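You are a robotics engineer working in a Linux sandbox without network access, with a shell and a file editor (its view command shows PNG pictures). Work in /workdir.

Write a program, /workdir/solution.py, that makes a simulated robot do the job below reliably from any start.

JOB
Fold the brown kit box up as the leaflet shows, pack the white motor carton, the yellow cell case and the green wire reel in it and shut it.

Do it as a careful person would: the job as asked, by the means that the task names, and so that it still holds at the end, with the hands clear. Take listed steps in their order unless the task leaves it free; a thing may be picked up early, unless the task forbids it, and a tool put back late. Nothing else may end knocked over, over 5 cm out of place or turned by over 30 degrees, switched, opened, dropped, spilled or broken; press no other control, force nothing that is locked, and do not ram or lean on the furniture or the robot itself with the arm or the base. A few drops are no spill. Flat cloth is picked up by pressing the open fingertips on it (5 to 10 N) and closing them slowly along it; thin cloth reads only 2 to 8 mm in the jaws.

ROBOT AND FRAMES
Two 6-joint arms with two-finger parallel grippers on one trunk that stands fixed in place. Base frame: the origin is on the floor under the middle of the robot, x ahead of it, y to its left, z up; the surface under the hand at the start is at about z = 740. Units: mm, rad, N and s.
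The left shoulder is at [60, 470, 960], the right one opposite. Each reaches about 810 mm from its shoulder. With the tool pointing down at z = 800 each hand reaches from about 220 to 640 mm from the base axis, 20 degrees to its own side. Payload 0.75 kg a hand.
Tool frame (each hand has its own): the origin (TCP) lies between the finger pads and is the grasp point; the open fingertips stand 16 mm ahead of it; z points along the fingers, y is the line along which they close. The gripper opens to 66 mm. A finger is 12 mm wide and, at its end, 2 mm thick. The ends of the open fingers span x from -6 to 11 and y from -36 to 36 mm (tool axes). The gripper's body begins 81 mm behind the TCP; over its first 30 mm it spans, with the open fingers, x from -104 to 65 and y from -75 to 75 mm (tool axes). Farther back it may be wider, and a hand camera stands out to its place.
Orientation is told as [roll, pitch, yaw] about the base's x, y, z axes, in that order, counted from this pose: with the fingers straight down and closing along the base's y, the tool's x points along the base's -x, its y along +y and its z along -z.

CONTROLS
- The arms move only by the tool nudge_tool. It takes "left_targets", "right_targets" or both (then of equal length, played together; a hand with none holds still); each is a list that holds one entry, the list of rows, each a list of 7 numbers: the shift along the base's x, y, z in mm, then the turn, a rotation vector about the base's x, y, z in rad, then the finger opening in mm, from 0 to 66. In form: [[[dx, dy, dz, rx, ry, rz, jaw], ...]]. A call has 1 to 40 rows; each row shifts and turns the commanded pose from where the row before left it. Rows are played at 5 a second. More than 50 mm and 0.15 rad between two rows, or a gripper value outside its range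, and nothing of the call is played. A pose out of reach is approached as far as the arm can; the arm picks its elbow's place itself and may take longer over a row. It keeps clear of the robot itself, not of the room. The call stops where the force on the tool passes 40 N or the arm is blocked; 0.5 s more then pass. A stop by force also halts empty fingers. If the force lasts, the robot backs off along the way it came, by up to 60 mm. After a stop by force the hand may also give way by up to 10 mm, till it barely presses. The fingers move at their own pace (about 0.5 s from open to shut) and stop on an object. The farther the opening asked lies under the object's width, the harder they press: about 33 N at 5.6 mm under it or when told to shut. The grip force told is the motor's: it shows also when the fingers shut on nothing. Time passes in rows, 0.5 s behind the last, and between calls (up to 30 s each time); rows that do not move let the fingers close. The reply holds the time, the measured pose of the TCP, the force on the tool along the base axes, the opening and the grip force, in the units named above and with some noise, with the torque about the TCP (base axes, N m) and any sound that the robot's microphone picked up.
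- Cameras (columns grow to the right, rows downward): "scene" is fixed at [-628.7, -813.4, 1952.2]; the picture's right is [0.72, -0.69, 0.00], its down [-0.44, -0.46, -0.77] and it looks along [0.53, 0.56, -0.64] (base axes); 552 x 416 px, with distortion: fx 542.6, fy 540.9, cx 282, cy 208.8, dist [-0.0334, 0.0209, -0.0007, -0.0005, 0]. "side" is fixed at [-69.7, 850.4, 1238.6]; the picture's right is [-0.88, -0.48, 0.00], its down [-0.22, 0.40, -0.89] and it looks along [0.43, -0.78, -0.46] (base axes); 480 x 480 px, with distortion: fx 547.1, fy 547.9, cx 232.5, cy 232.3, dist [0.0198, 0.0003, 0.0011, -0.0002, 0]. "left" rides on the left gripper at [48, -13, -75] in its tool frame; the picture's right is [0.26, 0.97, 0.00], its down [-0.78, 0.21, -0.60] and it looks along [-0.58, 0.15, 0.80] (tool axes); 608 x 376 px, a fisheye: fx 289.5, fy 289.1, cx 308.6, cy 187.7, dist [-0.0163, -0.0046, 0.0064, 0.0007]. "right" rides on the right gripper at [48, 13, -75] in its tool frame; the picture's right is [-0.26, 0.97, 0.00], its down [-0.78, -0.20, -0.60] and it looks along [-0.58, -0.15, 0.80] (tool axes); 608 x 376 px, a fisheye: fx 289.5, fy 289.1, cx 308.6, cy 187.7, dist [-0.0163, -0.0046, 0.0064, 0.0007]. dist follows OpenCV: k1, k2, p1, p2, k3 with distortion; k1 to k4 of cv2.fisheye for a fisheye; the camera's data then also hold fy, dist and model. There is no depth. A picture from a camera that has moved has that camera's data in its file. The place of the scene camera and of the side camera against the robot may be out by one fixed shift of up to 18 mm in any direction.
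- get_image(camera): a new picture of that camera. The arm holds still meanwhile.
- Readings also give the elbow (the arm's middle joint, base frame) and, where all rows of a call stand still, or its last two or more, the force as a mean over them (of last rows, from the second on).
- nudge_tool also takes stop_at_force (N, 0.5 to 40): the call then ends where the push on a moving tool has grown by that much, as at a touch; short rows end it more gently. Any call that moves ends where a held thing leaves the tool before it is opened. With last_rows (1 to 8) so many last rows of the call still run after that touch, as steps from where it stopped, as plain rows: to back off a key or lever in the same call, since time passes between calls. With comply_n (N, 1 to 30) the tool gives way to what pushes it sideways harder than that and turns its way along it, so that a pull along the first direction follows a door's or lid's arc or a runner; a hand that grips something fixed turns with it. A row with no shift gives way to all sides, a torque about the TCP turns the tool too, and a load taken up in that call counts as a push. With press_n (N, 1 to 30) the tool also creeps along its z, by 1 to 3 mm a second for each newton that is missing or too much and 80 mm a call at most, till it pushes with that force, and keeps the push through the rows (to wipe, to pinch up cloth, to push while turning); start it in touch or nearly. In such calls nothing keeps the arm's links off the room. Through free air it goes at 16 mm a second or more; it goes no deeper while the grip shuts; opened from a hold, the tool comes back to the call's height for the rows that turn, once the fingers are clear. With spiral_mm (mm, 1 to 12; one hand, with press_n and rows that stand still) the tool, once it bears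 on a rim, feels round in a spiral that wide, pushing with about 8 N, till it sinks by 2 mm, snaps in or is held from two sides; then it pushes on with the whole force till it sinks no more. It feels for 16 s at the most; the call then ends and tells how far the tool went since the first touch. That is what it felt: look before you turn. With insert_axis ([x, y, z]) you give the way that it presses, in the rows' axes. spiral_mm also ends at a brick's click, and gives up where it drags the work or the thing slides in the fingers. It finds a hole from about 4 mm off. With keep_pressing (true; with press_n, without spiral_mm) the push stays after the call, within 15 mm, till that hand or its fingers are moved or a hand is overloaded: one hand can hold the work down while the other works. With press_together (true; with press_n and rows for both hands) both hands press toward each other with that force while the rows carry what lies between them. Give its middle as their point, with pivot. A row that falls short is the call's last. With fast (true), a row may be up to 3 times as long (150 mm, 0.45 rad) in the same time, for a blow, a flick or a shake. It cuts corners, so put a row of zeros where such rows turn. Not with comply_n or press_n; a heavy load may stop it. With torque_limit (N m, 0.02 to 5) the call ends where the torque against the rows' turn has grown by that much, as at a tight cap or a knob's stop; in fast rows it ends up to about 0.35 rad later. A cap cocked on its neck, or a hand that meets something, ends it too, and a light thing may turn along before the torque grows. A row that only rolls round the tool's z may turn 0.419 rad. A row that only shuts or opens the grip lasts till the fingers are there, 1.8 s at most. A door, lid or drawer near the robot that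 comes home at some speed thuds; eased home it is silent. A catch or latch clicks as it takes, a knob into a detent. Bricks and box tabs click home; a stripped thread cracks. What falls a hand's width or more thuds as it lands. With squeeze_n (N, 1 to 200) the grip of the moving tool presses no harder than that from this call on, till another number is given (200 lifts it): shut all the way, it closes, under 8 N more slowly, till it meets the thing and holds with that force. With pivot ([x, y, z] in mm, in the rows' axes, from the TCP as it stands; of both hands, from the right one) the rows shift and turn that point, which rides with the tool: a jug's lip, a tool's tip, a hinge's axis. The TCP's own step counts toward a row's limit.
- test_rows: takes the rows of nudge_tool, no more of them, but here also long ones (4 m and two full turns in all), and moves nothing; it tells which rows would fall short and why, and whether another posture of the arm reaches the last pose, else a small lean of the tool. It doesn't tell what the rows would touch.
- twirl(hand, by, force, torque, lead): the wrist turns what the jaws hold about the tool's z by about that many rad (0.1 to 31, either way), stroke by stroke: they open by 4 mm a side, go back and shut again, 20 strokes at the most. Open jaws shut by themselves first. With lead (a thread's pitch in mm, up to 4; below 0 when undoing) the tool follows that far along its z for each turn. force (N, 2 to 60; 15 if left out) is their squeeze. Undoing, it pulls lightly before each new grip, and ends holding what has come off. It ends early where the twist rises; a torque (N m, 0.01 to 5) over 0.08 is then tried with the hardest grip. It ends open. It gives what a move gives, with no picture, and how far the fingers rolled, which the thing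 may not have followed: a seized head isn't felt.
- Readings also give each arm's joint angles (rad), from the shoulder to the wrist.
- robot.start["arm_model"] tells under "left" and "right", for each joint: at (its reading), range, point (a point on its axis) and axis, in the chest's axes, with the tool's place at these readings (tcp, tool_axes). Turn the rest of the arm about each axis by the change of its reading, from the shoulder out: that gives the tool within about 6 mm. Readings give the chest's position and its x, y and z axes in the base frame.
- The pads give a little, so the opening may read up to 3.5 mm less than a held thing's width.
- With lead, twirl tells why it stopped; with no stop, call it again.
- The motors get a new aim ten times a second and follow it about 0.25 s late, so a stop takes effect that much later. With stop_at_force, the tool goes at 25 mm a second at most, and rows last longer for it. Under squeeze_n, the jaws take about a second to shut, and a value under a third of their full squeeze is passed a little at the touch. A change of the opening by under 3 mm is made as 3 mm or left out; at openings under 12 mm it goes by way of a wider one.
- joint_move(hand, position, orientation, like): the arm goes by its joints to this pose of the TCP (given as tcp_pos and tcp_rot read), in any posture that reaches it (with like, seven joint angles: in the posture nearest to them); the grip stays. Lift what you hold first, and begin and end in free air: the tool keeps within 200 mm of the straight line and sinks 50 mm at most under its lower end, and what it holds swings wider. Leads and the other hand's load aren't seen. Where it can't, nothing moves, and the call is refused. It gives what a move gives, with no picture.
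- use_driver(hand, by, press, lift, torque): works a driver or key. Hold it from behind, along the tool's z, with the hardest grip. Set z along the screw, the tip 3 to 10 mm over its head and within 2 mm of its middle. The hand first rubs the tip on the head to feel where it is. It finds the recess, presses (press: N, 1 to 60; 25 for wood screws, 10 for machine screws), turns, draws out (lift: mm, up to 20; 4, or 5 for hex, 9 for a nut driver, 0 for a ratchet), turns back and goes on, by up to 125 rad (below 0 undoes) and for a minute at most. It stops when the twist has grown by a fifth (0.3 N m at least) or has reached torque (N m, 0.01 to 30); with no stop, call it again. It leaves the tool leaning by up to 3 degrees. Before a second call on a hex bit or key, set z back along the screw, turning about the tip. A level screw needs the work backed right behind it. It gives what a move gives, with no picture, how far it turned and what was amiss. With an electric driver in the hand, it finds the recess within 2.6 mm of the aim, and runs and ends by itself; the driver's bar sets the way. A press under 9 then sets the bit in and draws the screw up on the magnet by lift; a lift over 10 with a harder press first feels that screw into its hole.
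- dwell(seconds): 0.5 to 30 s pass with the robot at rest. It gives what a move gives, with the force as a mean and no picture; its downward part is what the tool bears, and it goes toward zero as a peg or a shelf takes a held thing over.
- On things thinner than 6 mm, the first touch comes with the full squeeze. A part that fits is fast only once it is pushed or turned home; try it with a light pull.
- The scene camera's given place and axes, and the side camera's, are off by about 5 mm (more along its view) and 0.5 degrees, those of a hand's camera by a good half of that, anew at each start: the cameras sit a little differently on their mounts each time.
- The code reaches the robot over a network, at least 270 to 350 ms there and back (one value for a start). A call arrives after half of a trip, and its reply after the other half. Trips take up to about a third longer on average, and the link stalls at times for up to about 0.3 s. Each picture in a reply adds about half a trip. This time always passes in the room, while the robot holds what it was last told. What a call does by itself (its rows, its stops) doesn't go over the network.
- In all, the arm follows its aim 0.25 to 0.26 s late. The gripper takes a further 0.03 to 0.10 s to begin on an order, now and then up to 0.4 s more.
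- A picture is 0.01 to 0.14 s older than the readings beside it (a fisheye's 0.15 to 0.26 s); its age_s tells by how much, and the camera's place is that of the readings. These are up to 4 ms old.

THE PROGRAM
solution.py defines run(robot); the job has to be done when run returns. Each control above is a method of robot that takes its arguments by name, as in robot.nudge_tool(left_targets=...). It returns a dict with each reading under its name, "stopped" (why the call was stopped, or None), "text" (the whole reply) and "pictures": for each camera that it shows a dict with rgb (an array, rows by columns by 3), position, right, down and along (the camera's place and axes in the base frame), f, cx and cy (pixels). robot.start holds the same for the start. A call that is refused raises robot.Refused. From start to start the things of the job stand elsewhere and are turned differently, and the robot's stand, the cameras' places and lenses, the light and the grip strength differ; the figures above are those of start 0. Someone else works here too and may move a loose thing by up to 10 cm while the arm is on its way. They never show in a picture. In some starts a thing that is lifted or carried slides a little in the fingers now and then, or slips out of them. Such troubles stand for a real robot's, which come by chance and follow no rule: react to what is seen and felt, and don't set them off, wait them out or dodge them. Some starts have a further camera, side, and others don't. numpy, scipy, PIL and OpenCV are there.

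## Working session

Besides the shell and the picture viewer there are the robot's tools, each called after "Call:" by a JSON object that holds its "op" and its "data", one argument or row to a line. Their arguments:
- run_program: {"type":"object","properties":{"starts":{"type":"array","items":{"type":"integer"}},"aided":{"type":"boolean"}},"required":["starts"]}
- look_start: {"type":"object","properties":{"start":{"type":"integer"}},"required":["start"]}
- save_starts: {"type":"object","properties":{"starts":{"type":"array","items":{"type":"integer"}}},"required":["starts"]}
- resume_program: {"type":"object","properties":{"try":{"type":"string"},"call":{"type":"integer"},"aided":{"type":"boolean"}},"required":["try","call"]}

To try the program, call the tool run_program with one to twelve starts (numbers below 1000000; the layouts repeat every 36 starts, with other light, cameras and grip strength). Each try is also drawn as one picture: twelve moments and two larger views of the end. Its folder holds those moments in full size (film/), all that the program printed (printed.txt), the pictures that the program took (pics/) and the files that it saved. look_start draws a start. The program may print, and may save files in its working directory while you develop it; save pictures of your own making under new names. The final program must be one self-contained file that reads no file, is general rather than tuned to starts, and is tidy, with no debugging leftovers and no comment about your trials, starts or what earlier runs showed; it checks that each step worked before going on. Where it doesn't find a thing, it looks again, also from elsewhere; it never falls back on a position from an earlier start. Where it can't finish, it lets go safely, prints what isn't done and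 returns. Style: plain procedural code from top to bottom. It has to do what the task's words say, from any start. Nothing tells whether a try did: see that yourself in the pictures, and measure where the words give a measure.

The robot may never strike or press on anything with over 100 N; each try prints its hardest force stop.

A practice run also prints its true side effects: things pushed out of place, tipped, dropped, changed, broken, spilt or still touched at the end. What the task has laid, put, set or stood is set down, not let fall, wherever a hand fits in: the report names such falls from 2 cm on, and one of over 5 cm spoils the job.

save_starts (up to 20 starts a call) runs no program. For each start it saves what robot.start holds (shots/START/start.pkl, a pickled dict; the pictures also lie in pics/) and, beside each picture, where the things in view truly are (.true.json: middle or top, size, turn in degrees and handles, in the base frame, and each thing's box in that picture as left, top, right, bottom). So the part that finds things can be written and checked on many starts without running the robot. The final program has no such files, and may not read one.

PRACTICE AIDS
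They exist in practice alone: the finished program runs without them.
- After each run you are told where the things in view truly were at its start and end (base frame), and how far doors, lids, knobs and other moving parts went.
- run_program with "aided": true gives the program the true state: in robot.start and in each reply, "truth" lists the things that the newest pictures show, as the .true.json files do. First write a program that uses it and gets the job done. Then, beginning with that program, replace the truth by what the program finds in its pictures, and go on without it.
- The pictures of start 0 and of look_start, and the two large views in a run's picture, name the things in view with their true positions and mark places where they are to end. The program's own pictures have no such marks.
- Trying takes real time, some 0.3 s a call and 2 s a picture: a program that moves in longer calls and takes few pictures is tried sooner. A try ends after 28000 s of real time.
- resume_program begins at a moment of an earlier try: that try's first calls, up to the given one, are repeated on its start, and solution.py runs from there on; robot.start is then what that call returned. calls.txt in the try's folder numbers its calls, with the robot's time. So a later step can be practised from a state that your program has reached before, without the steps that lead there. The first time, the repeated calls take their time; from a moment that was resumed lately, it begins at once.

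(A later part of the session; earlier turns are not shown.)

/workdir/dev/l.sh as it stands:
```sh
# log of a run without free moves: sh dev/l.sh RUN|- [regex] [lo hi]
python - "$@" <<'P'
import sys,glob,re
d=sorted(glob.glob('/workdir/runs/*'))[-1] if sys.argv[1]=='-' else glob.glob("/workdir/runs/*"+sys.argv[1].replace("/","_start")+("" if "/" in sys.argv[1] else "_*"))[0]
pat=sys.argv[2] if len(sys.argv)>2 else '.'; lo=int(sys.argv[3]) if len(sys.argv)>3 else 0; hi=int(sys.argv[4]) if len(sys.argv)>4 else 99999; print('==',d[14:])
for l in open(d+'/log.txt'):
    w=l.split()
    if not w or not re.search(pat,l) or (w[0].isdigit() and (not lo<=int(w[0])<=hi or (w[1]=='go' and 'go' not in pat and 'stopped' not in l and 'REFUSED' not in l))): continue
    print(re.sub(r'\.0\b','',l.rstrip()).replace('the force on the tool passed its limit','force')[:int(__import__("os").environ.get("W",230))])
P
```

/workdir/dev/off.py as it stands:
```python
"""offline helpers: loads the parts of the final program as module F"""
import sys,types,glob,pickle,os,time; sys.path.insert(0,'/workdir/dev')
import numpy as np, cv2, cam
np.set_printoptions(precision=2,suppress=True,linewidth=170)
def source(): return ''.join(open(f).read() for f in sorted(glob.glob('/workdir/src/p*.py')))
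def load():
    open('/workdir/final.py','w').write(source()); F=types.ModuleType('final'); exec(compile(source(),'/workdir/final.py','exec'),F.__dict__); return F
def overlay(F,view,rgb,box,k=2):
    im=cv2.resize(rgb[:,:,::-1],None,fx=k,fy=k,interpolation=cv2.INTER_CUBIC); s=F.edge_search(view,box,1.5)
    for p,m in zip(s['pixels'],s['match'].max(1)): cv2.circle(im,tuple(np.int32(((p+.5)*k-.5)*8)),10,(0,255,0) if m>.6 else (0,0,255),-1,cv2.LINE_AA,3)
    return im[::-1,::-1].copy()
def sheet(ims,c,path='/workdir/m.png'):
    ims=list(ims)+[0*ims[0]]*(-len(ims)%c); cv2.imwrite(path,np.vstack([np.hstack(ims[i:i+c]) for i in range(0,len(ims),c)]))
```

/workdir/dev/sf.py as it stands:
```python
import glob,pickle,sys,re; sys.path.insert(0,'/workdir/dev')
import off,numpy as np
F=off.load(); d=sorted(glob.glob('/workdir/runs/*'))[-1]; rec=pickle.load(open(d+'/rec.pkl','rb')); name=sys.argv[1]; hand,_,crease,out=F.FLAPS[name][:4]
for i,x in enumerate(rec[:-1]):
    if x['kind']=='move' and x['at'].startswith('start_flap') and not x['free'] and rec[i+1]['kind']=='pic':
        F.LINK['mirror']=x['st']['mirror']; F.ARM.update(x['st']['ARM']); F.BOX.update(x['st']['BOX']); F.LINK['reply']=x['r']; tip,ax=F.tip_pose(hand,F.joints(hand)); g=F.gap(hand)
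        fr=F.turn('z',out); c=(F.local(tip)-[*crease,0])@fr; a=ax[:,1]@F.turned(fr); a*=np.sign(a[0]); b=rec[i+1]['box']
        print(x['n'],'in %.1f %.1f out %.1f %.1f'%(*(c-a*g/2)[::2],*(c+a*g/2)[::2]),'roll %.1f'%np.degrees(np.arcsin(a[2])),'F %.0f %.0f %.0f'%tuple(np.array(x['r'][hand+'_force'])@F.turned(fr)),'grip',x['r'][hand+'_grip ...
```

```bash
cd /workdir; python dev/sf.py side-
```

```text
106 in -9.2 11.6 out 56.4 4.1 roll -6.5 F -15 9 2 grip 0.1 | 0.3 box 418.8 60.6 178.4
108 in -8.4 6.7 out 56.2 -0.6 roll -6.5 F -17 10 11 grip 0.0 | 0.3 box 418.8 60.5 178.4
110 in -7.4 6.4 out 57.1 -0.5 roll -6.2 F 7 -3 19 grip 0.1 | 0.3 box 418.8 60.5 178.4
112 in -10.2 6.2 out 55.4 -0.9 roll -6.1 F 19 -8 3 grip 0.0 | 0.3 box 418.8 60.5 178.4
114 in -14.3 7.3 out 51.3 0.3 roll -6.1 F 17 -8 1 grip 0.1 | 0.3 box 418.8 60.6 178.4
116 in -14.8 7.3 out 50.8 0.4 roll -6.1 F 16 -5 6 grip 0.3 | 0.3 box 418.8 60.6 178.4
118 in -16.4 6.9 out 49.2 -0.3 roll -6.3 F 15 -1 10 grip 0.2 | 0.3 box 418.8 60.6 178.4
120 in -17.9 7.2 out 47.7 -0.4 roll -6.6 F 7 5 9 grip 0.3 | 0.2 box 418.8 60.6 178.4
122 in -18.5 4.9 out 47.4 0.1 roll -4.2 F 18 -4 5 grip 0.5 | 0.1 box 418.8 60.6 178.4
124 in -18.6 1.6 out 47.3 0.3 roll -1.1 F 18 -3 13 grip 0.1 | 1.6 box 418.8 60.6 178.4
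126 in -18.7 1.5 out 47.1 0.3 roll -1.1 F 13 1 14 grip 12.6 | 1.6 box 418.6 60.6 178.4
128 in -18.2 2.6 out 47.4 1.5 roll -1.0 F 12 1 14 grip 12.8 | 1.6 box 418.6 60.6 178.4
130 in -18.5 1.4 out 47.1 3.1 roll 1.5 F 16 -1 16 grip 11.8 | 5.2 box 418.5 60.6 178.4
132 in -18.5 2.5 out 46.5 8.1 roll 5.0 F 17 -2 15 grip 13.0 | 9.8 box 418.3 60.6 178.5
134 in -18.6 2.2 out 45.9 10.7 roll 7.5 F 15 -1 16 grip 11.8 | 13.4 box 418.4 60.6 178.5
136 in -18.2 2.4 out 45.3 14.4 roll 10.7 F 16 -3 16 grip 12.5 | 17.5 box 418.3 60.6 178.5
138 in -18.6 2.7 out 43.8 17.6 roll 13.5 F 16 -0 16 grip 12.5 | 21.4 box 418.4 60.6 178.5
140 in -12.3 2.6 out 41.1 19.2 roll 17.2 F 18 -2 7 grip 8.5 | 23.7 box 417.7 61.1 178.8
142 in -12.1 2.9 out 40.7 21.7 roll 19.6 F 17 -2 14 grip 8.0 | 26.2 box 417.4 61.2 178.9
144 in -12.9 2.8 out 38.4 24.3 roll 22.8 F 18 -3 13 grip 6.6 | 30.1 box 417.2 61.3 178.8
146 in -12.5 3.0 out 38.6 25.0 roll 23.3 F 17 -3 14 grip 6.3 | 30.5 box 417.2 61.3 178.8
148 in -10.9 2.7 out 42.2 17.8 roll 15.8 F -4 7 12 grip 5.8 | 20.9 box 417.2 61.3 178.8
150 in -8.7 3.6 out 44.4 11.2 roll 8.2 F -11 6 2 grip 0.0 | 13.4 box 417.1 61.3 178.8
152 in -13.4 6.3 out 51.9 15.7 roll 8.2 F 6 -4 -4 grip 0.1 | 13.4 box 417.2 61.3 178.8
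154 in -6.8 11.4 out 58.5 20.4 roll 7.9 F -11 7 2 grip 0.1 | 13.4 box 417.2 61.3 178.8
156 in -5.2 25.5 out 60.1 34.7 roll 8.0 F -1 2 -4 grip 0.1 | 13.4 box 417.2 61.3 178.8
```

```bash
cd /workdir; W=90 sh dev/l.sh 077/8 'LOOK' 60 175;  W=90 sh dev/l.sh 077/14 'LOOK' 70 160; W=120 sh dev/l.sh 086 pin;  W=120 sh dev/l.sh 085 pin
```

```text
== 077_start8
63 LOOK () [423 62.8 176.5] err [-0.5 -0.4 0.2]
70 LOOK () [418.5 60.9 177.3] err [-0.6 -0.4 0.2]
80 LOOK ('side+', 'front ear+', 'back ear+') [423.3 61.7 177.4] err [-1.1 -0.5 0.2] side+=
87 LOOK () [417 60.7 178] err [-0.5 -0.3 0.1] side+=4/4?
102 LOOK ('side+', 'front ear+', 'back ear+') [419.3 60.7 178.5] err [-0.5 -0.3 0.1] side+
112 LOOK ('side-', 'front ear-', 'back ear-') [415.3 59 178.7] err [-0.6 -0.5 0.3] side+=8
122 LOOK ('side-', 'front ear-', 'back ear-') [412 57.6 179.1] err [-0.4 -0.3 0.1] side+=8
132 LOOK ('side-', 'front ear-', 'back ear-') [409.1 55.4 179.3] err [-0.8 -0.4 0.2] side+
142 LOOK ('side-', 'front ear-', 'back ear-') [405.2 53.5 179.6] err [-0.2 -0.6 0.1] side+
152 LOOK ('side-', 'front ear-', 'back ear-') [403.3 51.6 179.7] err [-0.8 -0.6 0.1] side+
167 LOOK ('side-', 'front ear-', 'back ear-') [403.5 52.6 179.8] err [-1.7 -0.1 0.4] side+
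   LOOK pose replaced
   LOOK pose replaced
== 077_start14
74 LOOK () [422.8 52.3 177.9] err [-8.7 -2.7 -0.2]
89 LOOK ('side+', 'front ear+', 'back ear+') [424.8 50.6 178.4] err [-8.5 -2.2 -0.2] side+
104 LOOK ('side-', 'front ear-', 'back ear-') [423.5 50.1 178.5] err [-8.1 -2.6 -0.3] side
115 LOOK ('front ear+',) [426.1 52.4 178.6] err [-9.2 -2.5 -0.2] side+=92/0? fear+=88/88 b
126 LOOK ('front ear-',) [426.4 52.4 178.6] err [-9.2 -3.1 -0.2] side+=92/0? fear+=89/88 b
137 LOOK ('back ear+',) [425.4 49.5 177.6] err [-9 -2.8 -0.2] side+=90/0? fear+=89/88 bear
148 LOOK ('back ear-',) [422.7 47.7 176.5] err [-9.2 -2.8 -0.1] side+=90/0? fear+=89/88 be
155 LOOK () [422.4 61.6 179.1] err [-8.7 -3 -0.3] side+=90/89 fear+=88/88 bear+=87/-41? si
== 086_start8
104 pin:823 r [51.6 7.7 5.3] d[-2.4 -2.3 2.3] r[-0.3 0.8 0.6] F[-3 -4 20] g0
== 085_start8
104 pin:823 r [63.4 7.8 5.3] d[-2.6 -2.2 2.3] r[-0.3 0.7 0.3] F[2 2 19] g0
```

```bash
cd /workdir; wc src/*.py; cat src/p1_head.py src/p2_move.py
```

```text
  143   934  6010 src/p1_head.py
  142   941  7064 src/p2_move.py
  284  2056 15770 src/p3_see.py
   55   438  3061 src/p4_find.py
  141   928  7540 src/p5_look.py
  260  2145 14090 src/p6_fold.py
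  188  1339  9292 src/p7_pack.py
   81   340  2891 src/p8_run.py
 1294  9121 65718 total
"""Fold the kit box, pack the motor carton, the cell case and the wire reel in it, and shut it.

Lengths are in mm, forces in N and the box's angles in degrees. The box frame has its origin under the middle of the
box's bottom, +Y toward the lid and z up from the table. The hand cameras do all the looking.
"""
import cv2
import numpy as np
from scipy.optimize import least_squares
from scipy.spatial.transform import Rotation

TABLE = 740.0
SIDE = {'left': 1, 'right': -1}
OTHER = {'left': 'right', 'right': 'left'}
TIP = np.array([3.0, 0.0, 16.0])                        # midway between the fingertips, in the tool frame
JOINT_LOW = np.array([-3.04, -1.80, 0.05, -3.04, -1.82, -3.04])
JOINT_HIGH = np.array([3.02, 1.19, 3.07, 3.02, 2.16, 3.02])
DEAD_BAND = np.array([3, 23, 9, 1.5, 5, 3.5]) / 1000    # rad by which friction lets a joint trail its command
SAG = np.array([0, 3.1, 1.0, 10, 6, 5]) / 1000          # rad for each N m of the arm's weight
STIFFNESS = np.array([130, 200, 600, 36, 100, 25.0])    # N m for each rad

LINK = {}       # the robot, its last reply, and whether left and right are swapped for a box that lies end for end
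ARM = {}        # for each hand: its commanded pose, its aim and its calibration
BOX = {}        # the box's place (x, y, yaw) and the angle of each crease
ITEM = {}       # for each item on the table: x, y, yaw


class Trouble(Exception):
    """A step did not work."""


# ---------------------------------------------------------------- geometry and kinematics

def turn(axis, degrees):
    c, s = np.cos(np.radians(degrees)), np.sin(np.radians(degrees))
    return np.array({'x': [[1, 0, 0], [0, c, -s], [0, s, c]], 'y': [[c, 0, s], [0, 1, 0], [-s, 0, c]],
                     'z': [[c, -s, 0], [s, c, 0], [0, 0, 1]]}[axis])


def rotation(vector):
    return cv2.Rodrigues(np.asarray(vector, float))[0]


def rotvec(matrix):
    return Rotation.from_matrix(matrix).as_rotvec()


def unit(v):
    return np.asarray(v, float) / (np.linalg.norm(v, axis=-1, keepdims=True) + 1e-9)


def heading(degrees):
    return np.array([np.cos(np.radians(degrees)), np.sin(np.radians(degrees))])


def wrapped(degrees):
    return (degrees + 180) % 360 - 180


def lean(toward, tilt, roll=0):
    """Fingers down, tilted toward a heading. At roll 0 they close across it and the camera looks along it."""
    return turn('z', toward) @ turn('y', 180 - tilt) @ turn('z', roll)


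def between(keys, steps):
    """Rows that lead through the given keys, so many steps from each to the next."""
    keys = np.array(keys, float)
    times = np.linspace(0, len(keys) - 1, (len(keys) - 1) * steps + 1)[1:]
    return np.array([np.interp(times, np.arange(len(keys)), column) for column in keys.T]).T


def shoulder(hand):
    return np.array([60.0, 470.0 * SIDE[hand], 960.0])


def chain(hand, q):
    """The TCP, the tool's axes, and a point and an axis for each joint."""
    s, d = -SIDE[hand], np.degrees(q)
    base = turn('z', s * d[0])
    upper = base @ turn('y', d[1])
    fore = upper @ turn('y', d[2])
    twist = fore @ turn('z', s * d[3])
    tool = twist @ turn('y', d[4]) @ turn('z', s * d[5])
    elbow = shoulder(hand) + upper @ [60, 0, 300]
    wrist = elbow + fore @ [0, 0, 300]
    points = np.array([shoulder(hand), shoulder(hand), elbow, wrist, wrist, wrist])
    axes = np.array([s * base[:, 2], base[:, 1], base[:, 1], s * fore[:, 2], twist[:, 1], s * tool[:, 2]])
    return wrist + 199.7 * tool[:, 2], tool, points, axes


def forward(hand, q):
    return chain(hand, q)[:2]


def inverse(hand, tcp, axes, like=None):
    """Joint angles for a pose of the TCP, or None out of reach."""
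    s, upper, bend = -SIDE[hand], np.hypot(60, 300), np.arctan2(60, 300)
    wrist = tcp - 199.7 * axes[:, 2] - shoulder(hand)
    far = np.linalg.norm(wrist)
    at_shoulder = (far ** 2 + upper ** 2 - 300 ** 2) / (2 * far * upper)
    at_elbow = (far ** 2 - upper ** 2 - 300 ** 2) / (2 * upper * 300)
    if max(abs(at_shoulder), abs(at_elbow)) > 1:
        return None
    q1 = np.arctan2(wrist[1], wrist[0])
    q2 = np.arctan2(np.hypot(*wrist[:2]), wrist[2]) - np.arccos(at_shoulder) - bend
    q3 = np.arccos(at_elbow) + bend
    m = (turn('z', np.degrees(q1)) @ turn('y', np.degrees(q2 + q3))).T @ axes
    q = np.array([s * q1, q2, q3, s * np.arctan2(m[1, 2], m[0, 2]), np.arccos(np.clip(m[2, 2], -1, 1)),
                  s * np.arctan2(m[2, 1], -m[2, 0])])
    flipped = np.r_[q[:3], q[3] - np.copysign(np.pi, q[3]), -q[4], q[5] - np.copysign(np.pi, q[5])]
    return flipped if like is not None and np.abs(flipped - like).sum() < np.abs(q - like).sum() else q


def joint_torques(hand, q, force, at):
    """Torques that a force at a point of the tool takes."""
    tcp, tool, points, axes = chain(hand, q)
    return (np.cross(tcp + tool @ at - points, force) * axes).sum(1) / 1000


def droop(hand, q):
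    """How far the arm's own weight turns each joint."""
    _, tool, points, axes = chain(hand, q)
    links = (((points[1] + points[2]) / 2, 0.8, 2), ((points[2] + points[3]) / 2, 0.9, 3),
             (points[3] + 110 * tool[:, 2] - 12 * tool[:, 0], 1.1, 6))
    return SAG * sum((np.cross(middle - points, [0, 0, -9.81 * mass]) * axes).sum(1) * (np.arange(6) < bearers)
                     for middle, mass, bearers in links) / 1000


def comfortable(hand, tip, axes):
    """Whether the arm takes this pose well clear of its limits and of a straight wrist."""
    q = inverse(hand, tip - axes @ TIP, axes)
    return q is not None and q[1] < 1.15 and q[2] > 0.42 and abs(q[3]) < 1.7 and 0.3 < q[4] < 2.05 and abs(q[5]) < 2.9


def eased(hand, tip, axes):
    """The pose, leant away from the shoulder as far as the reach needs."""
    across = np.cross(unit((tip - shoulder(hand)) * [1, 1, 0]), [0, 0, 1])
    for tilt in np.radians(np.arange(45)):
        leant = rotation(across * tilt) @ axes
        q = inverse(hand, tip - leant @ TIP, leant)
        if q is not None and q[1] < 1.09 and q[2] > 0.62:
            break
    return tip, leant


# ---------------------------------------------------------------- moving the arms

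def real(hand):
    return hand if LINK['mirror'] > 0 else OTHER[hand]


def joints(hand):
    return np.delete(np.array(LINK['reply'][real(hand) + '_joint angles'], float), 2)


def gap(hand):
    return float(np.clip(LINK['reply'][real(hand) + '_finger_gap'], 0, 66))


def tip_pose(hand, q):
    tcp, axes = forward(hand, q + ARM[hand]['calibration'][:6])
    return tcp + axes @ TIP, axes


def aim(hand):
    return tip_pose(hand, ARM[hand]['q'])


def reset_command(hand):
    """After a stop the robot commands the pose it stands in; the next free move corrects what is left."""
    q = joints(hand)
    ARM[hand].update(q=q, command=forward(hand, q - ARM[hand]['trim'] - droop(hand, q)), lost=True)


def take_over(mirror):
    """Starts afresh. With mirror -1 the program works in the room's mirror image, with the hands swapped."""
    LINK['mirror'] = mirror
    for hand in SIDE:
        ARM[hand] = {'calibration': np.zeros(12), 'trim': np.zeros(6), 'way': np.zeros(6), 'push': np.zeros(3),
                     'jaw': 66, 'brightest': -9, 'load': None}
        reset_command(hand)


def command_row(hand, tip, axes, jaw, push=(0, 0, 0), at=TIP):
    """A row that brings the fingertips truly there and pushes so at a point of the tool, for all the arm's give."""
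    arm, push = ARM[hand], np.array(push, float)
    offsets = arm['calibration'][:6]
    q = inverse(hand, tip - axes @ TIP, axes, arm['q'] + offsets)
    if q is None or (q - offsets < JOINT_LOW).any() or (q - offsets > JOINT_HIGH).any():
        raise Trouble(f'the {real(hand)} hand cannot reach the place')
    step = q - offsets - arm['q'] + 0.25 * joint_torques(hand, q, push - arm['push'], at) / STIFFNESS
    moved = np.clip(np.abs(step) / 0.0015, 0, 1)
    way = (1 - moved) * arm['way'] + moved * np.sign(step)
    arm.update(q=q - offsets, way=way, push=push, jaw=jaw, last=(tip, axes, jaw, push, at))
    if push[2] < -9:    # a firm press has to outweigh the shoulder's friction while that joint lifts
        push = push + [0, 0, 800 * min(0, way[1]) * STIFFNESS[1] * DEAD_BAND[1] / np.hypot(*(tip - shoulder(hand))[:2])]
    lead = DEAD_BAND * way + joint_torques(hand, q, push, at) / STIFFNESS - arm['trim'] - droop(hand, arm['q'])
    (old_tcp, old_axes), (tcp, tool) = arm['command'], forward(hand, arm['q'] + lead)
    shift, spin = tcp - old_tcp, rotvec(tool @ old_axes.T)
    shift, spin = unit(shift) * min(np.linalg.norm(shift), 49), unit(spin) * min(np.linalg.norm(spin), 0.148)
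    arm['command'] = old_tcp + shift, rotation(spin) @ old_axes
    m = LINK['mirror']
    return np.r_[shift * [1, m, 1], spin * [m, 1, m], jaw].tolist()


def follow(paths, **options):
    """Plays each hand's path of (tip, axes, jaw[, push[, at]]); a shorter path holds its end."""
    count = max(len(path) for path in paths.values())
    paths = {hand: (path + path[-1:] * count)[:count] for hand, path in paths.items()}
    for start in range(0, count, 40):
        kept = {hand: dict(ARM[hand]) for hand in paths}
        try:
            rows = {real(hand) + '_targets': [[command_row(hand, *pose) for pose in path[start:start + 40]]]
                    for hand, path in paths.items()}
            reply = LINK['reply'] = LINK['robot'].nudge_tool(**rows, **options)
        except (Trouble, LINK['robot'].Refused) as why:
            ARM.update(kept)
            raise Trouble(str(why)) from None
        LINK['heard'] += reply['text']
        stop = reply['stopped'] or ('out of reach' in reply['text'] and 'a pose was out of reach')
        if stop:
            for hand in SIDE:
                reset_command(hand)
            if 'left the tool' not in stop:
                raise Trouble(stop)
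            played = start + int(stop.split('row ')[1].split()[0])
            return follow({hand: paths[hand][min(played, count - 1):] if hand in paths else [ARM[hand]['last']]
                           for hand in SIDE}, **options)


def straight(start, end, jaw, twist=0.1):
    shift, spin = end[0] - start[0], rotvec(end[1] @ start[1].T)
    count = int(max(np.linalg.norm(shift) / 35, np.linalg.norm(spin) / twist)) + 1
    return [(start[0] + shift * k, rotation(spin * k) @ start[1], jaw) for k in np.arange(1, count + 1) / count]


def swing(hand, start, end, jaw):
    """A free path whose turn follows the joints, so that the wrist never wraps round."""
    first = inverse(hand, start[0] - start[1] @ TIP, start[1], ARM[hand]['q'])
    last = inverse(hand, end[0] - end[1] @ TIP, end[1])
    if first is None or last is None:
        raise Trouble(f'the {real(hand)} hand cannot reach the place')
    poses = [forward(hand, first + (last - first) * k)[1] for k in np.linspace(0, 1, 9)]
    spin = sum(np.linalg.norm(rotvec(a @ b.T)) for a, b in zip(poses, poses[1:]))
    count = int(max(np.linalg.norm(end[0] - start[0]) / 35, spin / 0.11)) + 1
    return [(start[0] + (end[0] - start[0]) * k, forward(hand, first + (last - first) * k)[1], jaw)
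            for k in np.arange(1, count + 1) / count]


def travel(goals, height=845):
    """Takes each hand up, over and down to its (tip, axes, jaw), and learns from how it comes to rest."""
    paths, before = {}, {hand: joints(hand) for hand in goals}
    for hand, (tip, axes, jaw, *_) in goals.items():
        here = aim(hand)
        above = eased(hand, np.r_[here[0][:2], max(here[0][2], height)], here[1])
        over = eased(hand, np.r_[tip[:2], max(tip[2], height)], axes)
        path = straight(here, above, ARM[hand]['jaw']) + swing(hand, above, over, jaw) + straight(over, (tip, axes), jaw)
        path = [here] + [(*eased(hand, *step[:2]), step[2]) for step in path[:-1]] + path[-1:] * 2
        paths[hand] = [step for a, b in zip(path, path[1:]) for step in straight(a, b, b[2], 0.135)]
    follow(paths)
    for hand in goals:
        arm, q = ARM[hand], joints(hand)
        if arm.pop('lost', False):
            (tcp, axes), (wanted, wanted_axes) = forward(hand, q), forward(hand, arm['q'])
            arm['command'] = arm['command'][0] + tcp - wanted, axes @ wanted_axes.T @ arm['command'][1]
        else:
            telling = (np.abs(arm['way']) > 0.9) & (np.abs(q - before[hand]) > 0.001)
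            arm['trim'] = arm['trim'] + 0.8 * np.clip(q - arm['q'], -0.008, 0.008) * telling


def lift(hand, rise=60, jaw=None):
    tip, axes = aim(hand)
    jaw = ARM[hand]['jaw'] if jaw is None else jaw
    follow({hand: [(*eased(hand, tip + [0, 0, z], axes), jaw) for z in (0, 0, 6, rise / 3 + 4, rise * 2 / 3, rise)]})


def watching(hand, spot, toward, tilt, distance, roll=0):
    """The hand's pose from which its camera sees a spot of the table in the part that the open fingers leave free."""
    axes = lean(toward, tilt, roll)
    eye = np.r_[spot[:2], TABLE] - axes @ turn('y', -14) @ [0, 0, distance]
    return (*eased(hand, eye + axes @ (TIP - [48, 0, -75]), axes), 66)


def take_picture(hand):
    return make_view(hand, LINK['robot'].get_image(camera=real(hand))['pictures'][real(hand)])
```

```bash
cd /workdir; cat src/p6_fold.py
```

```text
# ---------------------------------------------------------------- folding

WORK = {'x': 408.0, 'y': 60.0, 'yaw': 180.0}        # where the tray is folded and the lid is raised
LID_WORK = {'x': 400.0, 'y': 150.0, 'yaw': 180.0}   # where the lid's flaps are folded
TRAY = {'x': 450.0, 'y': 15.0, 'yaw': 90.0}         # where the tray is packed and shut, its lid toward the robot

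# For each flap: the hand that bends it and its lean, a point of its crease, its outward heading, its length, and
# the place and the lean of the other hand, which holds the blank down.
FLAPS = {'side+': ('right', (-90, 4), (86.5, 56), 0, 49, (-60, -20), (90, 36, -50)),
         'side-': ('left', (90, 8), (-86.5, -66), 180, 49, (54, 10), (-90, 34, -45)),
         'inner': ('left', (180, 3), (0, -147.4), -90, 45.6, (0, 25), (-90, 35, -90)),
         'wing+': ('right', (-90, 4), (82, 276), 0, 40.5, (-66, 202), (90, 36, -60)),
         'wing-': ('right', (-90, 6), (-82, 276), 180, 40.5, (66, 202), (90, 35, 60)),
         'flap': ('right', (180, 3), (-28, 313.5), 90, 40.2, (0, 172), (90, 38, 0))}


def pose(tip, axes, jaw, push=(0, 0, 0), at=TIP):
    """A pose of a path, given in the box frame."""
    return world(tip), turned(axes), jaw, turned(np.array(push, float)), at


def lies_at(goal, mm, degrees):
    return max(abs(BOX['x'] - goal['x']), abs(BOX['y'] - goal['y'])) < mm and abs(wrapped(BOX['yaw'] - goal['yaw'])) < degrees


def drag_blank():
    """Slides the blank to the work place under the shut fingertips of both hands."""
    def finger(hand, spot, z, force=0, drag=(0, 0, 0)):
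        leant = eased(hand, world([*spot, z]), turned(lean(100 * SIDE[hand], 10, 90 * SIDE[hand])))
        return (*leant, 0, force * (0.55 * np.array(drag) - [0, 0, 1]))

    def awkward(hand, spot):
        """Prefers the middle of the bottom or of the lid, over the table and within easy reach."""
        tip = world([*spot, 0])
        far = np.hypot(*(tip - shoulder(hand))[:2])
        return abs(spot[0]) + abs(spot[1] - 87 + 122 * SIDE[hand]) + 5 * max(0, 330 - tip[0]) + 3 * max(0, far - 590)

    spots = {hand: min(((x, y) for x in range(-60, 61, 15) for y in ys), key=lambda spot: awkward(hand, spot))
             for hand, ys in (('left', (-35, -65, -115) if BOX['side+'] < 40 else (-25,)), ('right', (150, 180, 210)))}
    for hand in SIDE:
        travel({hand: finger(hand, spots[hand], 25)})
    follow({hand: [finger(hand, spots[hand], *key) for key in ((14,), (7,), (3, 3), (3, 6), (3, 6))] for hand in SIDE},
           squeeze_n=200)
    paths = {hand: [] for hand in SIDE}
    for place in poses_between(dict(BOX), WORK):
        before = {hand: world([*spots[hand], 3]) for hand in SIDE}
        BOX.update(place)
        for hand in SIDE:
            paths[hand].append(finger(hand, spots[hand], 3, 6, unit(world([*spots[hand], 3]) - before[hand])))
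    follow({hand: paths[hand] + paths[hand][-1:] * 2 + [finger(hand, spots[hand], z) for z in (3, 12, 40, 70)]
            for hand in SIDE})


def pin(hand, spot, leaning, force):
    """Holds the blank down with shut fingertips."""
    travel({hand: pose([*spot, 25], lean(*leaning), 0)})
    follow({hand: [pose([*spot, z], lean(*leaning), 0, (0, 0, -push))
                   for z, push in ((14, 0), (7, 0), (3, 0), (3, 4), (3, 8), (3, force), (3, force))]}, squeeze_n=200)


def start_flap(name):
    """Breaks the crease of a flat flap: one pad pushes on its edge, then the hand pinches it and rolls inward."""
    hand, leaning, crease, outward, length, _, _ = FLAPS[name]
    frame, apart, most = turn('z', outward), length + 16, 36 if name == 'inner' else 24

    def at(roll, clear=0, rise=0, inward=0, down=0, jaw=16):
        """The inner fingertip 16 mm inside the crease and the outer one at the edge, the lower one on its ground."""
        rolled = frame @ turn('y', -roll)
        half, axes = rolled @ [apart / 2, 0, 0], rolled @ frame.T @ lean(*leaning)
        z = max(3, -apart * heading(roll)[1]) + 5 * heading(leaning[1])[1] + rise
        return pose(np.r_[crease, z] + frame @ [clear - 16, 0, 0] + half, axes, min(length + jaw, 66),
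                    frame @ [-inward, 0, -down], TIP + axes.T @ half * np.clip(-roll / 2 - 1.3, -1, 1))

    travel({hand: at(-6, 9, 25)})
    follow({hand: [at(-6, 9, rise, 0, down) for rise, down in ((14, 0), (8, 0), (3, 0), (0, 3), (0, 6), (0, 8))]
            + [at(-6, clear, 0, 3, 8) for clear in (7, 5, 3, 1, 0)] + [at(-6, 0, 0, inward, 8) for inward in (5, 7, 9, 11, 11)]},
           squeeze_n=200)
    follow({hand: [at(roll, 0, 0, 10, down) for roll, down in ((-4.5, 8), (-3, 9), (-1.5, 11))]
            + [at(-0.5, 0, 0, 10, 14, jaw) for jaw in (16, 3, 3, 3, 3)]
            + [at(roll, 0, 0, 10, 14, 3) for roll in np.r_[1:most:1.5, most, most]]}, squeeze_n=14)
    if LINK['reply'][real(hand) + '_gripper_force'] < 4:
        raise Trouble(f'the {name} panel slipped from the fingers')
    BOX[name] = 13
    follow({hand: [at(most * (1 + 2 * share) / 3, 0, 0, 10 * share, 14 * share, 3) for share in (0.8, 0.5, 0.2, 0)]
            + [at(most / 3, clear, rise, 0, 0, 22) for clear, rise in ((0, 1), (0, 1), (3, 3), (8, 8), (10, 22))]})


def overbend(angle):
    """How far a crease has to be bent to come to rest at this angle."""
    return angle / 0.6 + 12


def bend_flap(name, peak):
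    """One pad bends a flap over to the peak angle, while the other hand holds the blank."""
    hand, leaning, crease, outward, length, _, _ = FLAPS[name]
    frame, origin = turn('z', outward), np.r_[crease, 1.5]
    rolled = frame @ turn('y', 6)
    axes = rolled @ frame.T @ lean(*leaning)

    def at(angle, clear=0, share=1, rise=0):
        """The outer pad on the flap at this angle, or clear outside it, with a share of the force that it takes."""
        (c, s), arm, apart = heading(angle), length - 8, np.interp(angle, [40, 95], [60, 18])
        if angle < 90:
            x, z = length * c + 1.5 * s, max(length * s - 1.5 * c - 8, -1)
            push = [-share * np.interp(angle, [30, 70], [9, 3.5]), 0, 0]
        else:
            x, z = arm * c + 1.5 * s, arm * s - 1.5 * c
            force = share * ((1.25 * angle + 22) / arm + (length > 45) * np.interp(angle, [125, 145], [0, 8]))
            push = [-force * s, 0, force * c]
        half = rolled @ [apart / 2, 0, 0]
        return pose(origin + frame @ [x + clear, 0, z + 5 * heading(leaning[1])[1] + rise] - half, axes, apart,
                    frame @ push, TIP + axes.T @ half)

    pin(OTHER[hand], *FLAPS[name][5:], 17)
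    if BOX[name] < 8:
        start_flap(name)
    first, angles = BOX[name], np.r_[12:36:3, 36:130:6, 130:peak:2, peak, peak]
    travel({hand: at(first, 10, 0, 25)}, TABLE + (30 if first == 13 else 105))
    approach = ((10, 0, 14), (10, 0, 6), (9, 0, 1), (6, 0, 0), (3, 0, 0), (0, 0.1, 0), (0, 0.3, 0))
    follow({hand: [at(first, *key) for key in approach]
            + [at(angle, 0, min(1, 0.3 + (angle - first) / 16)) for angle in angles[(angles > first) & (angles <= peak)]]},
           squeeze_n=200)
    LINK['robot'].dwell(seconds=2)
    BOX[name] = 0.6 * (peak - 12)
    BOX.update({ear: -38 for ear in PANELS if PANELS[ear][0] == name})
    back = 95 if peak > 130 else 0.6 * peak
    follow({hand: [at(angle, 0, (angle - back) / (peak - back)) for angle in np.linspace(peak, back, 9)[1:]]
            + [at(back, clear, 0, rise) for clear, rise in ((6, 0), (10, 2), (11, 12), (11, 30), (11, 55))]})
    lift(OTHER[hand], 70)


def fold_ear(name, peak):
    """Pinches an ear of an upright side wall from above and turns it in."""
    sx, sy = 1 if name[-1] == '+' else -1, -1 if name.startswith('front') else 1
    hand, radius = ('left', 42) if sy < 0 else ('right', 39)
    pin(OTHER[hand], (0, 225 if sy < 0 else -165), (100 * sy, 10, 90 * sy), 8)

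    def at(angle, jaw, z=30):
        tip = np.array([86.5 * sx, 88 * sy, 0]) + turn('z', angle * sx * sy) @ [0, sy * radius, z]
        return (*eased(hand, world(tip), turned(lean((90 + max(angle, -10)) * sx * sy, 0))), jaw)

    found, first = np.clip(BOX[name], -30, 90), np.clip(BOX[name], -10, 90)
    travel({hand: at(found, 56, 70)})
    follow({hand: [at(found, 56, z) for z in (55, 42, 30, 30)] + [at(first, jaw) for jaw in (50, 30, 0, 0, 0)]}, squeeze_n=200)
    if not 1 < gap(hand) < 8:
        raise Trouble(f'the {name} panel is not between the fingers')
    follow({hand: [at(angle, 0) for angle in np.r_[np.linspace(first, peak, 24)[1:], peak]]})
    LINK['robot'].dwell(seconds=2)
    BOX[name] = 88
    follow({hand: [at(angle, 0) for angle in np.linspace(peak, 88, 9)[1:]] + [at(88, 24, z) for z in (30, 30, 45, 65, 90)]})
    lift(OTHER[hand])


def roll_front(attempt):
    """Raises the front wall, rolls its inner wall over the ears, pinches both and presses the tabs home."""
    def at(inside, z, tilt, apart, inward=0, down=0, jaw=None):
        """The left hand's inner fingertip so far inside the front crease, the hand leaning out by tilt."""
        rolled = turn('x', tilt)
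        half, axes = rolled @ [0, apart / 2, 0], rolled @ lean(180, 3)
        return pose([-45, inside - 91.5, z] - half, axes, apart if jaw is None else jaw, (0, inward, -down),
                    TIP + axes.T @ half)

    def ridge(y, z, force=0):
        """The right hand's lower fingertip on the fold over the far tab."""
        axes = lean(225, 37, -90)
        return pose([66, y, z] + 2 * np.sign(axes[2, 1]) * axes[:, 1], axes, 0, (0, 0, -force))

    pin('right', *FLAPS['inner'][5:], 17)
    if BOX['front'] + BOX['inner'] < 8:
        start_flap('inner')
    travel({'left': at(-120, 12, 31, 0)})
    rise = between([(-105, 2.5, 31, 0, 1), (-98, 6, 33, 0, 3), (-90, 22, 35, 0, 3), (-79, 40, 35, 0, 2),
                    (-60, 55, 35, 0, 2), (-38, 63, 35, 0, 1), (-30, 67, 35, 30, 1), (-22, 70, 35, 62, 1)], 3)
    roll = between([(-22, 70, 35, 62, 1, 0), (0, 70, 35, 62, 1, 0), (16, 68, 35, 62, 1, 1), (31, 62, 35, 55, 2, 2),
                    (35, 54, 30, 44, 2, 4), (34, 44, 22, 39.5, 0, 7), (31, 35, 17, 35, 0, 7), (25, 27, 10, 28, 0, 5),
                    (20, 22, 4, 22, 0, 3)], 3)
    BOX.update(front=52, top=39, inner=78)
    follow({'left': [at(*key) for key in [(-118, 6, 31, 0), (-114, 3, 31, 0), (-109, 2.5, 31, 0), *rise, *roll]]},
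           squeeze_n=200)
    follow({'left': [at(inside, 20, 0, apart, 0, 3, 0) for inside, apart in ((18, 19), (15, 16), (12, 13), *[(8.4, 10)] * 4)]})
    lift('right', 75)
    if not 5 < gap('left') < 13:
        raise Trouble('the inner wall did not close')
    LINK['heard'] = ''
    travel({'right': ridge(-87, 75)}, 815)
    for y in (-87, -90.5, -84):
        follow({'right': [ridge(y, *key) for key in ((68,), (62,), (58,), (56, 4), (55, 8), (54, 12), (53, 16))],
                'left': [at(8.4, 19, 0, 10, 0, 3, 0)]}, squeeze_n=8)
        for force in (20, 24, 27, 30):
            if 'click' not in LINK['heard'] and local(tip_pose('right', joints('right'))[0])[2] > 48:
                follow({'right': [ridge(y, 52, force - less) for less in (2, 0, 0)],
                        'left': [at(8.4, 17, 0, 10, 0, 10, 0)]})
        follow({'left': [at(8.4, 17, 0, 10, 0, 0, jaw) for jaw in (0, 12, 12, 15, 15)]})
        if 'click' in LINK['heard']:
            follow({'right': [ridge(y, 51, force) for force in (25, 27, 27, 27)]})
        follow({'right': [ridge(y, *key) for key in ((53, 12), (55, 4), (60,), (68,))]})
        if 'click' in LINK['heard']:
            BOX.update(front=90, top=92, inner=87)
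            break
    follow({'left': [at(8.4, z, 0, 10, jaw=jaw) for z, jaw in ((20, 30), (20, 50), (40, 50), (65, 50), (85, 50))]},
           squeeze_n=200)
    lift('right')


def on_lid(back, lid, along, outside=0):
    """A point so far along the lid and outside it, with the back wall and the lid at these angles."""
    c, s = heading(back + lid)
    return np.r_[0, [91.5, 1.5] + 49.1 * heading(back) + along * np.array([c, s]) + outside * np.array([s, -c])]


def tipped(point, angle):
    return turn('x', angle) @ np.add(point, [0, 93, 0]) - [0, 93, 0]


def on_front_wall(tilt, z=22, jaw=0, angle=0):
    return pose(tipped([50, -88, z], angle), turn('x', angle) @ lean(180, tilt), jaw)


def take_front_wall(tilt):
    travel({'left': on_front_wall(tilt, 75, 40)})
    follow({'left': [on_front_wall(tilt, z, jaw) for z, jaw in ((58, 40), (40, 40), (28, 40), (22, 40), (22, 20),
                                                                 (22, 0), (22, 0), (22, 0))]}, squeeze_n=200)
    if not 5 < gap('left') < 14:
        raise Trouble('the front wall is not between the fingers')


def leave_front_wall(tilt):
    follow({'left': [on_front_wall(tilt, z, 34) for z in (22, 22, 22, 40, 60, 85)]})


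def raise_lid(attempt):
    """Tips the tray by its front wall so that a finger gets under the lid, and creases back wall and lid upward."""
    def under(angle, back, lid, clear=0):
        tilt = np.interp(angle + back + lid, [30, 80], [45, 35])
        slope = max(angle + back + lid, 114 - tilt)
        edge = tipped(on_lid(back, lid, 173, 1.5), angle)
        return pose(edge + np.r_[-10, (clear + 2) * heading(slope - 90) - 18 * heading(slope)], lean(-105, tilt, 90), 0)

    take_front_wall(4)
    follow({'left': [on_front_wall(4, angle=angle) for angle in np.linspace(0, 22, 8)]})
    travel({'right': under(22, -6, -3, 35)}, 900)
    keys = between([(22, -6, -3, 35), (22, -6, -3, 0), (22, 6, 4, 0), (18, 22, 10, 0), (10, 42, 12, 0), (3, 66, 12, 0),
                    (0, 90, 14, 0), (0, 90, 30, 0), (0, 90, 47, 0)], 4)
    follow({'right': [under(*key) for key in keys], 'left': [on_front_wall(4, angle=key[0]) for key in keys]})
    BOX.update(back=38, lid=18)
    follow({'right': [under(0, *key) for key in between([(90, 47, 0), (72, 34, 0), (52, 20, 0), (44, 18, 45)], 4)]})
    lift('right')
    leave_front_wall(4)


def slide_tray(goal):
    take_front_wall(20)
    path = []
    for place in poses_between(dict(BOX), goal, 14):
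        BOX.update(place)
        path.append(on_front_wall(20))
    follow({'left': path + path[-1:]})
    leave_front_wall(20)
```

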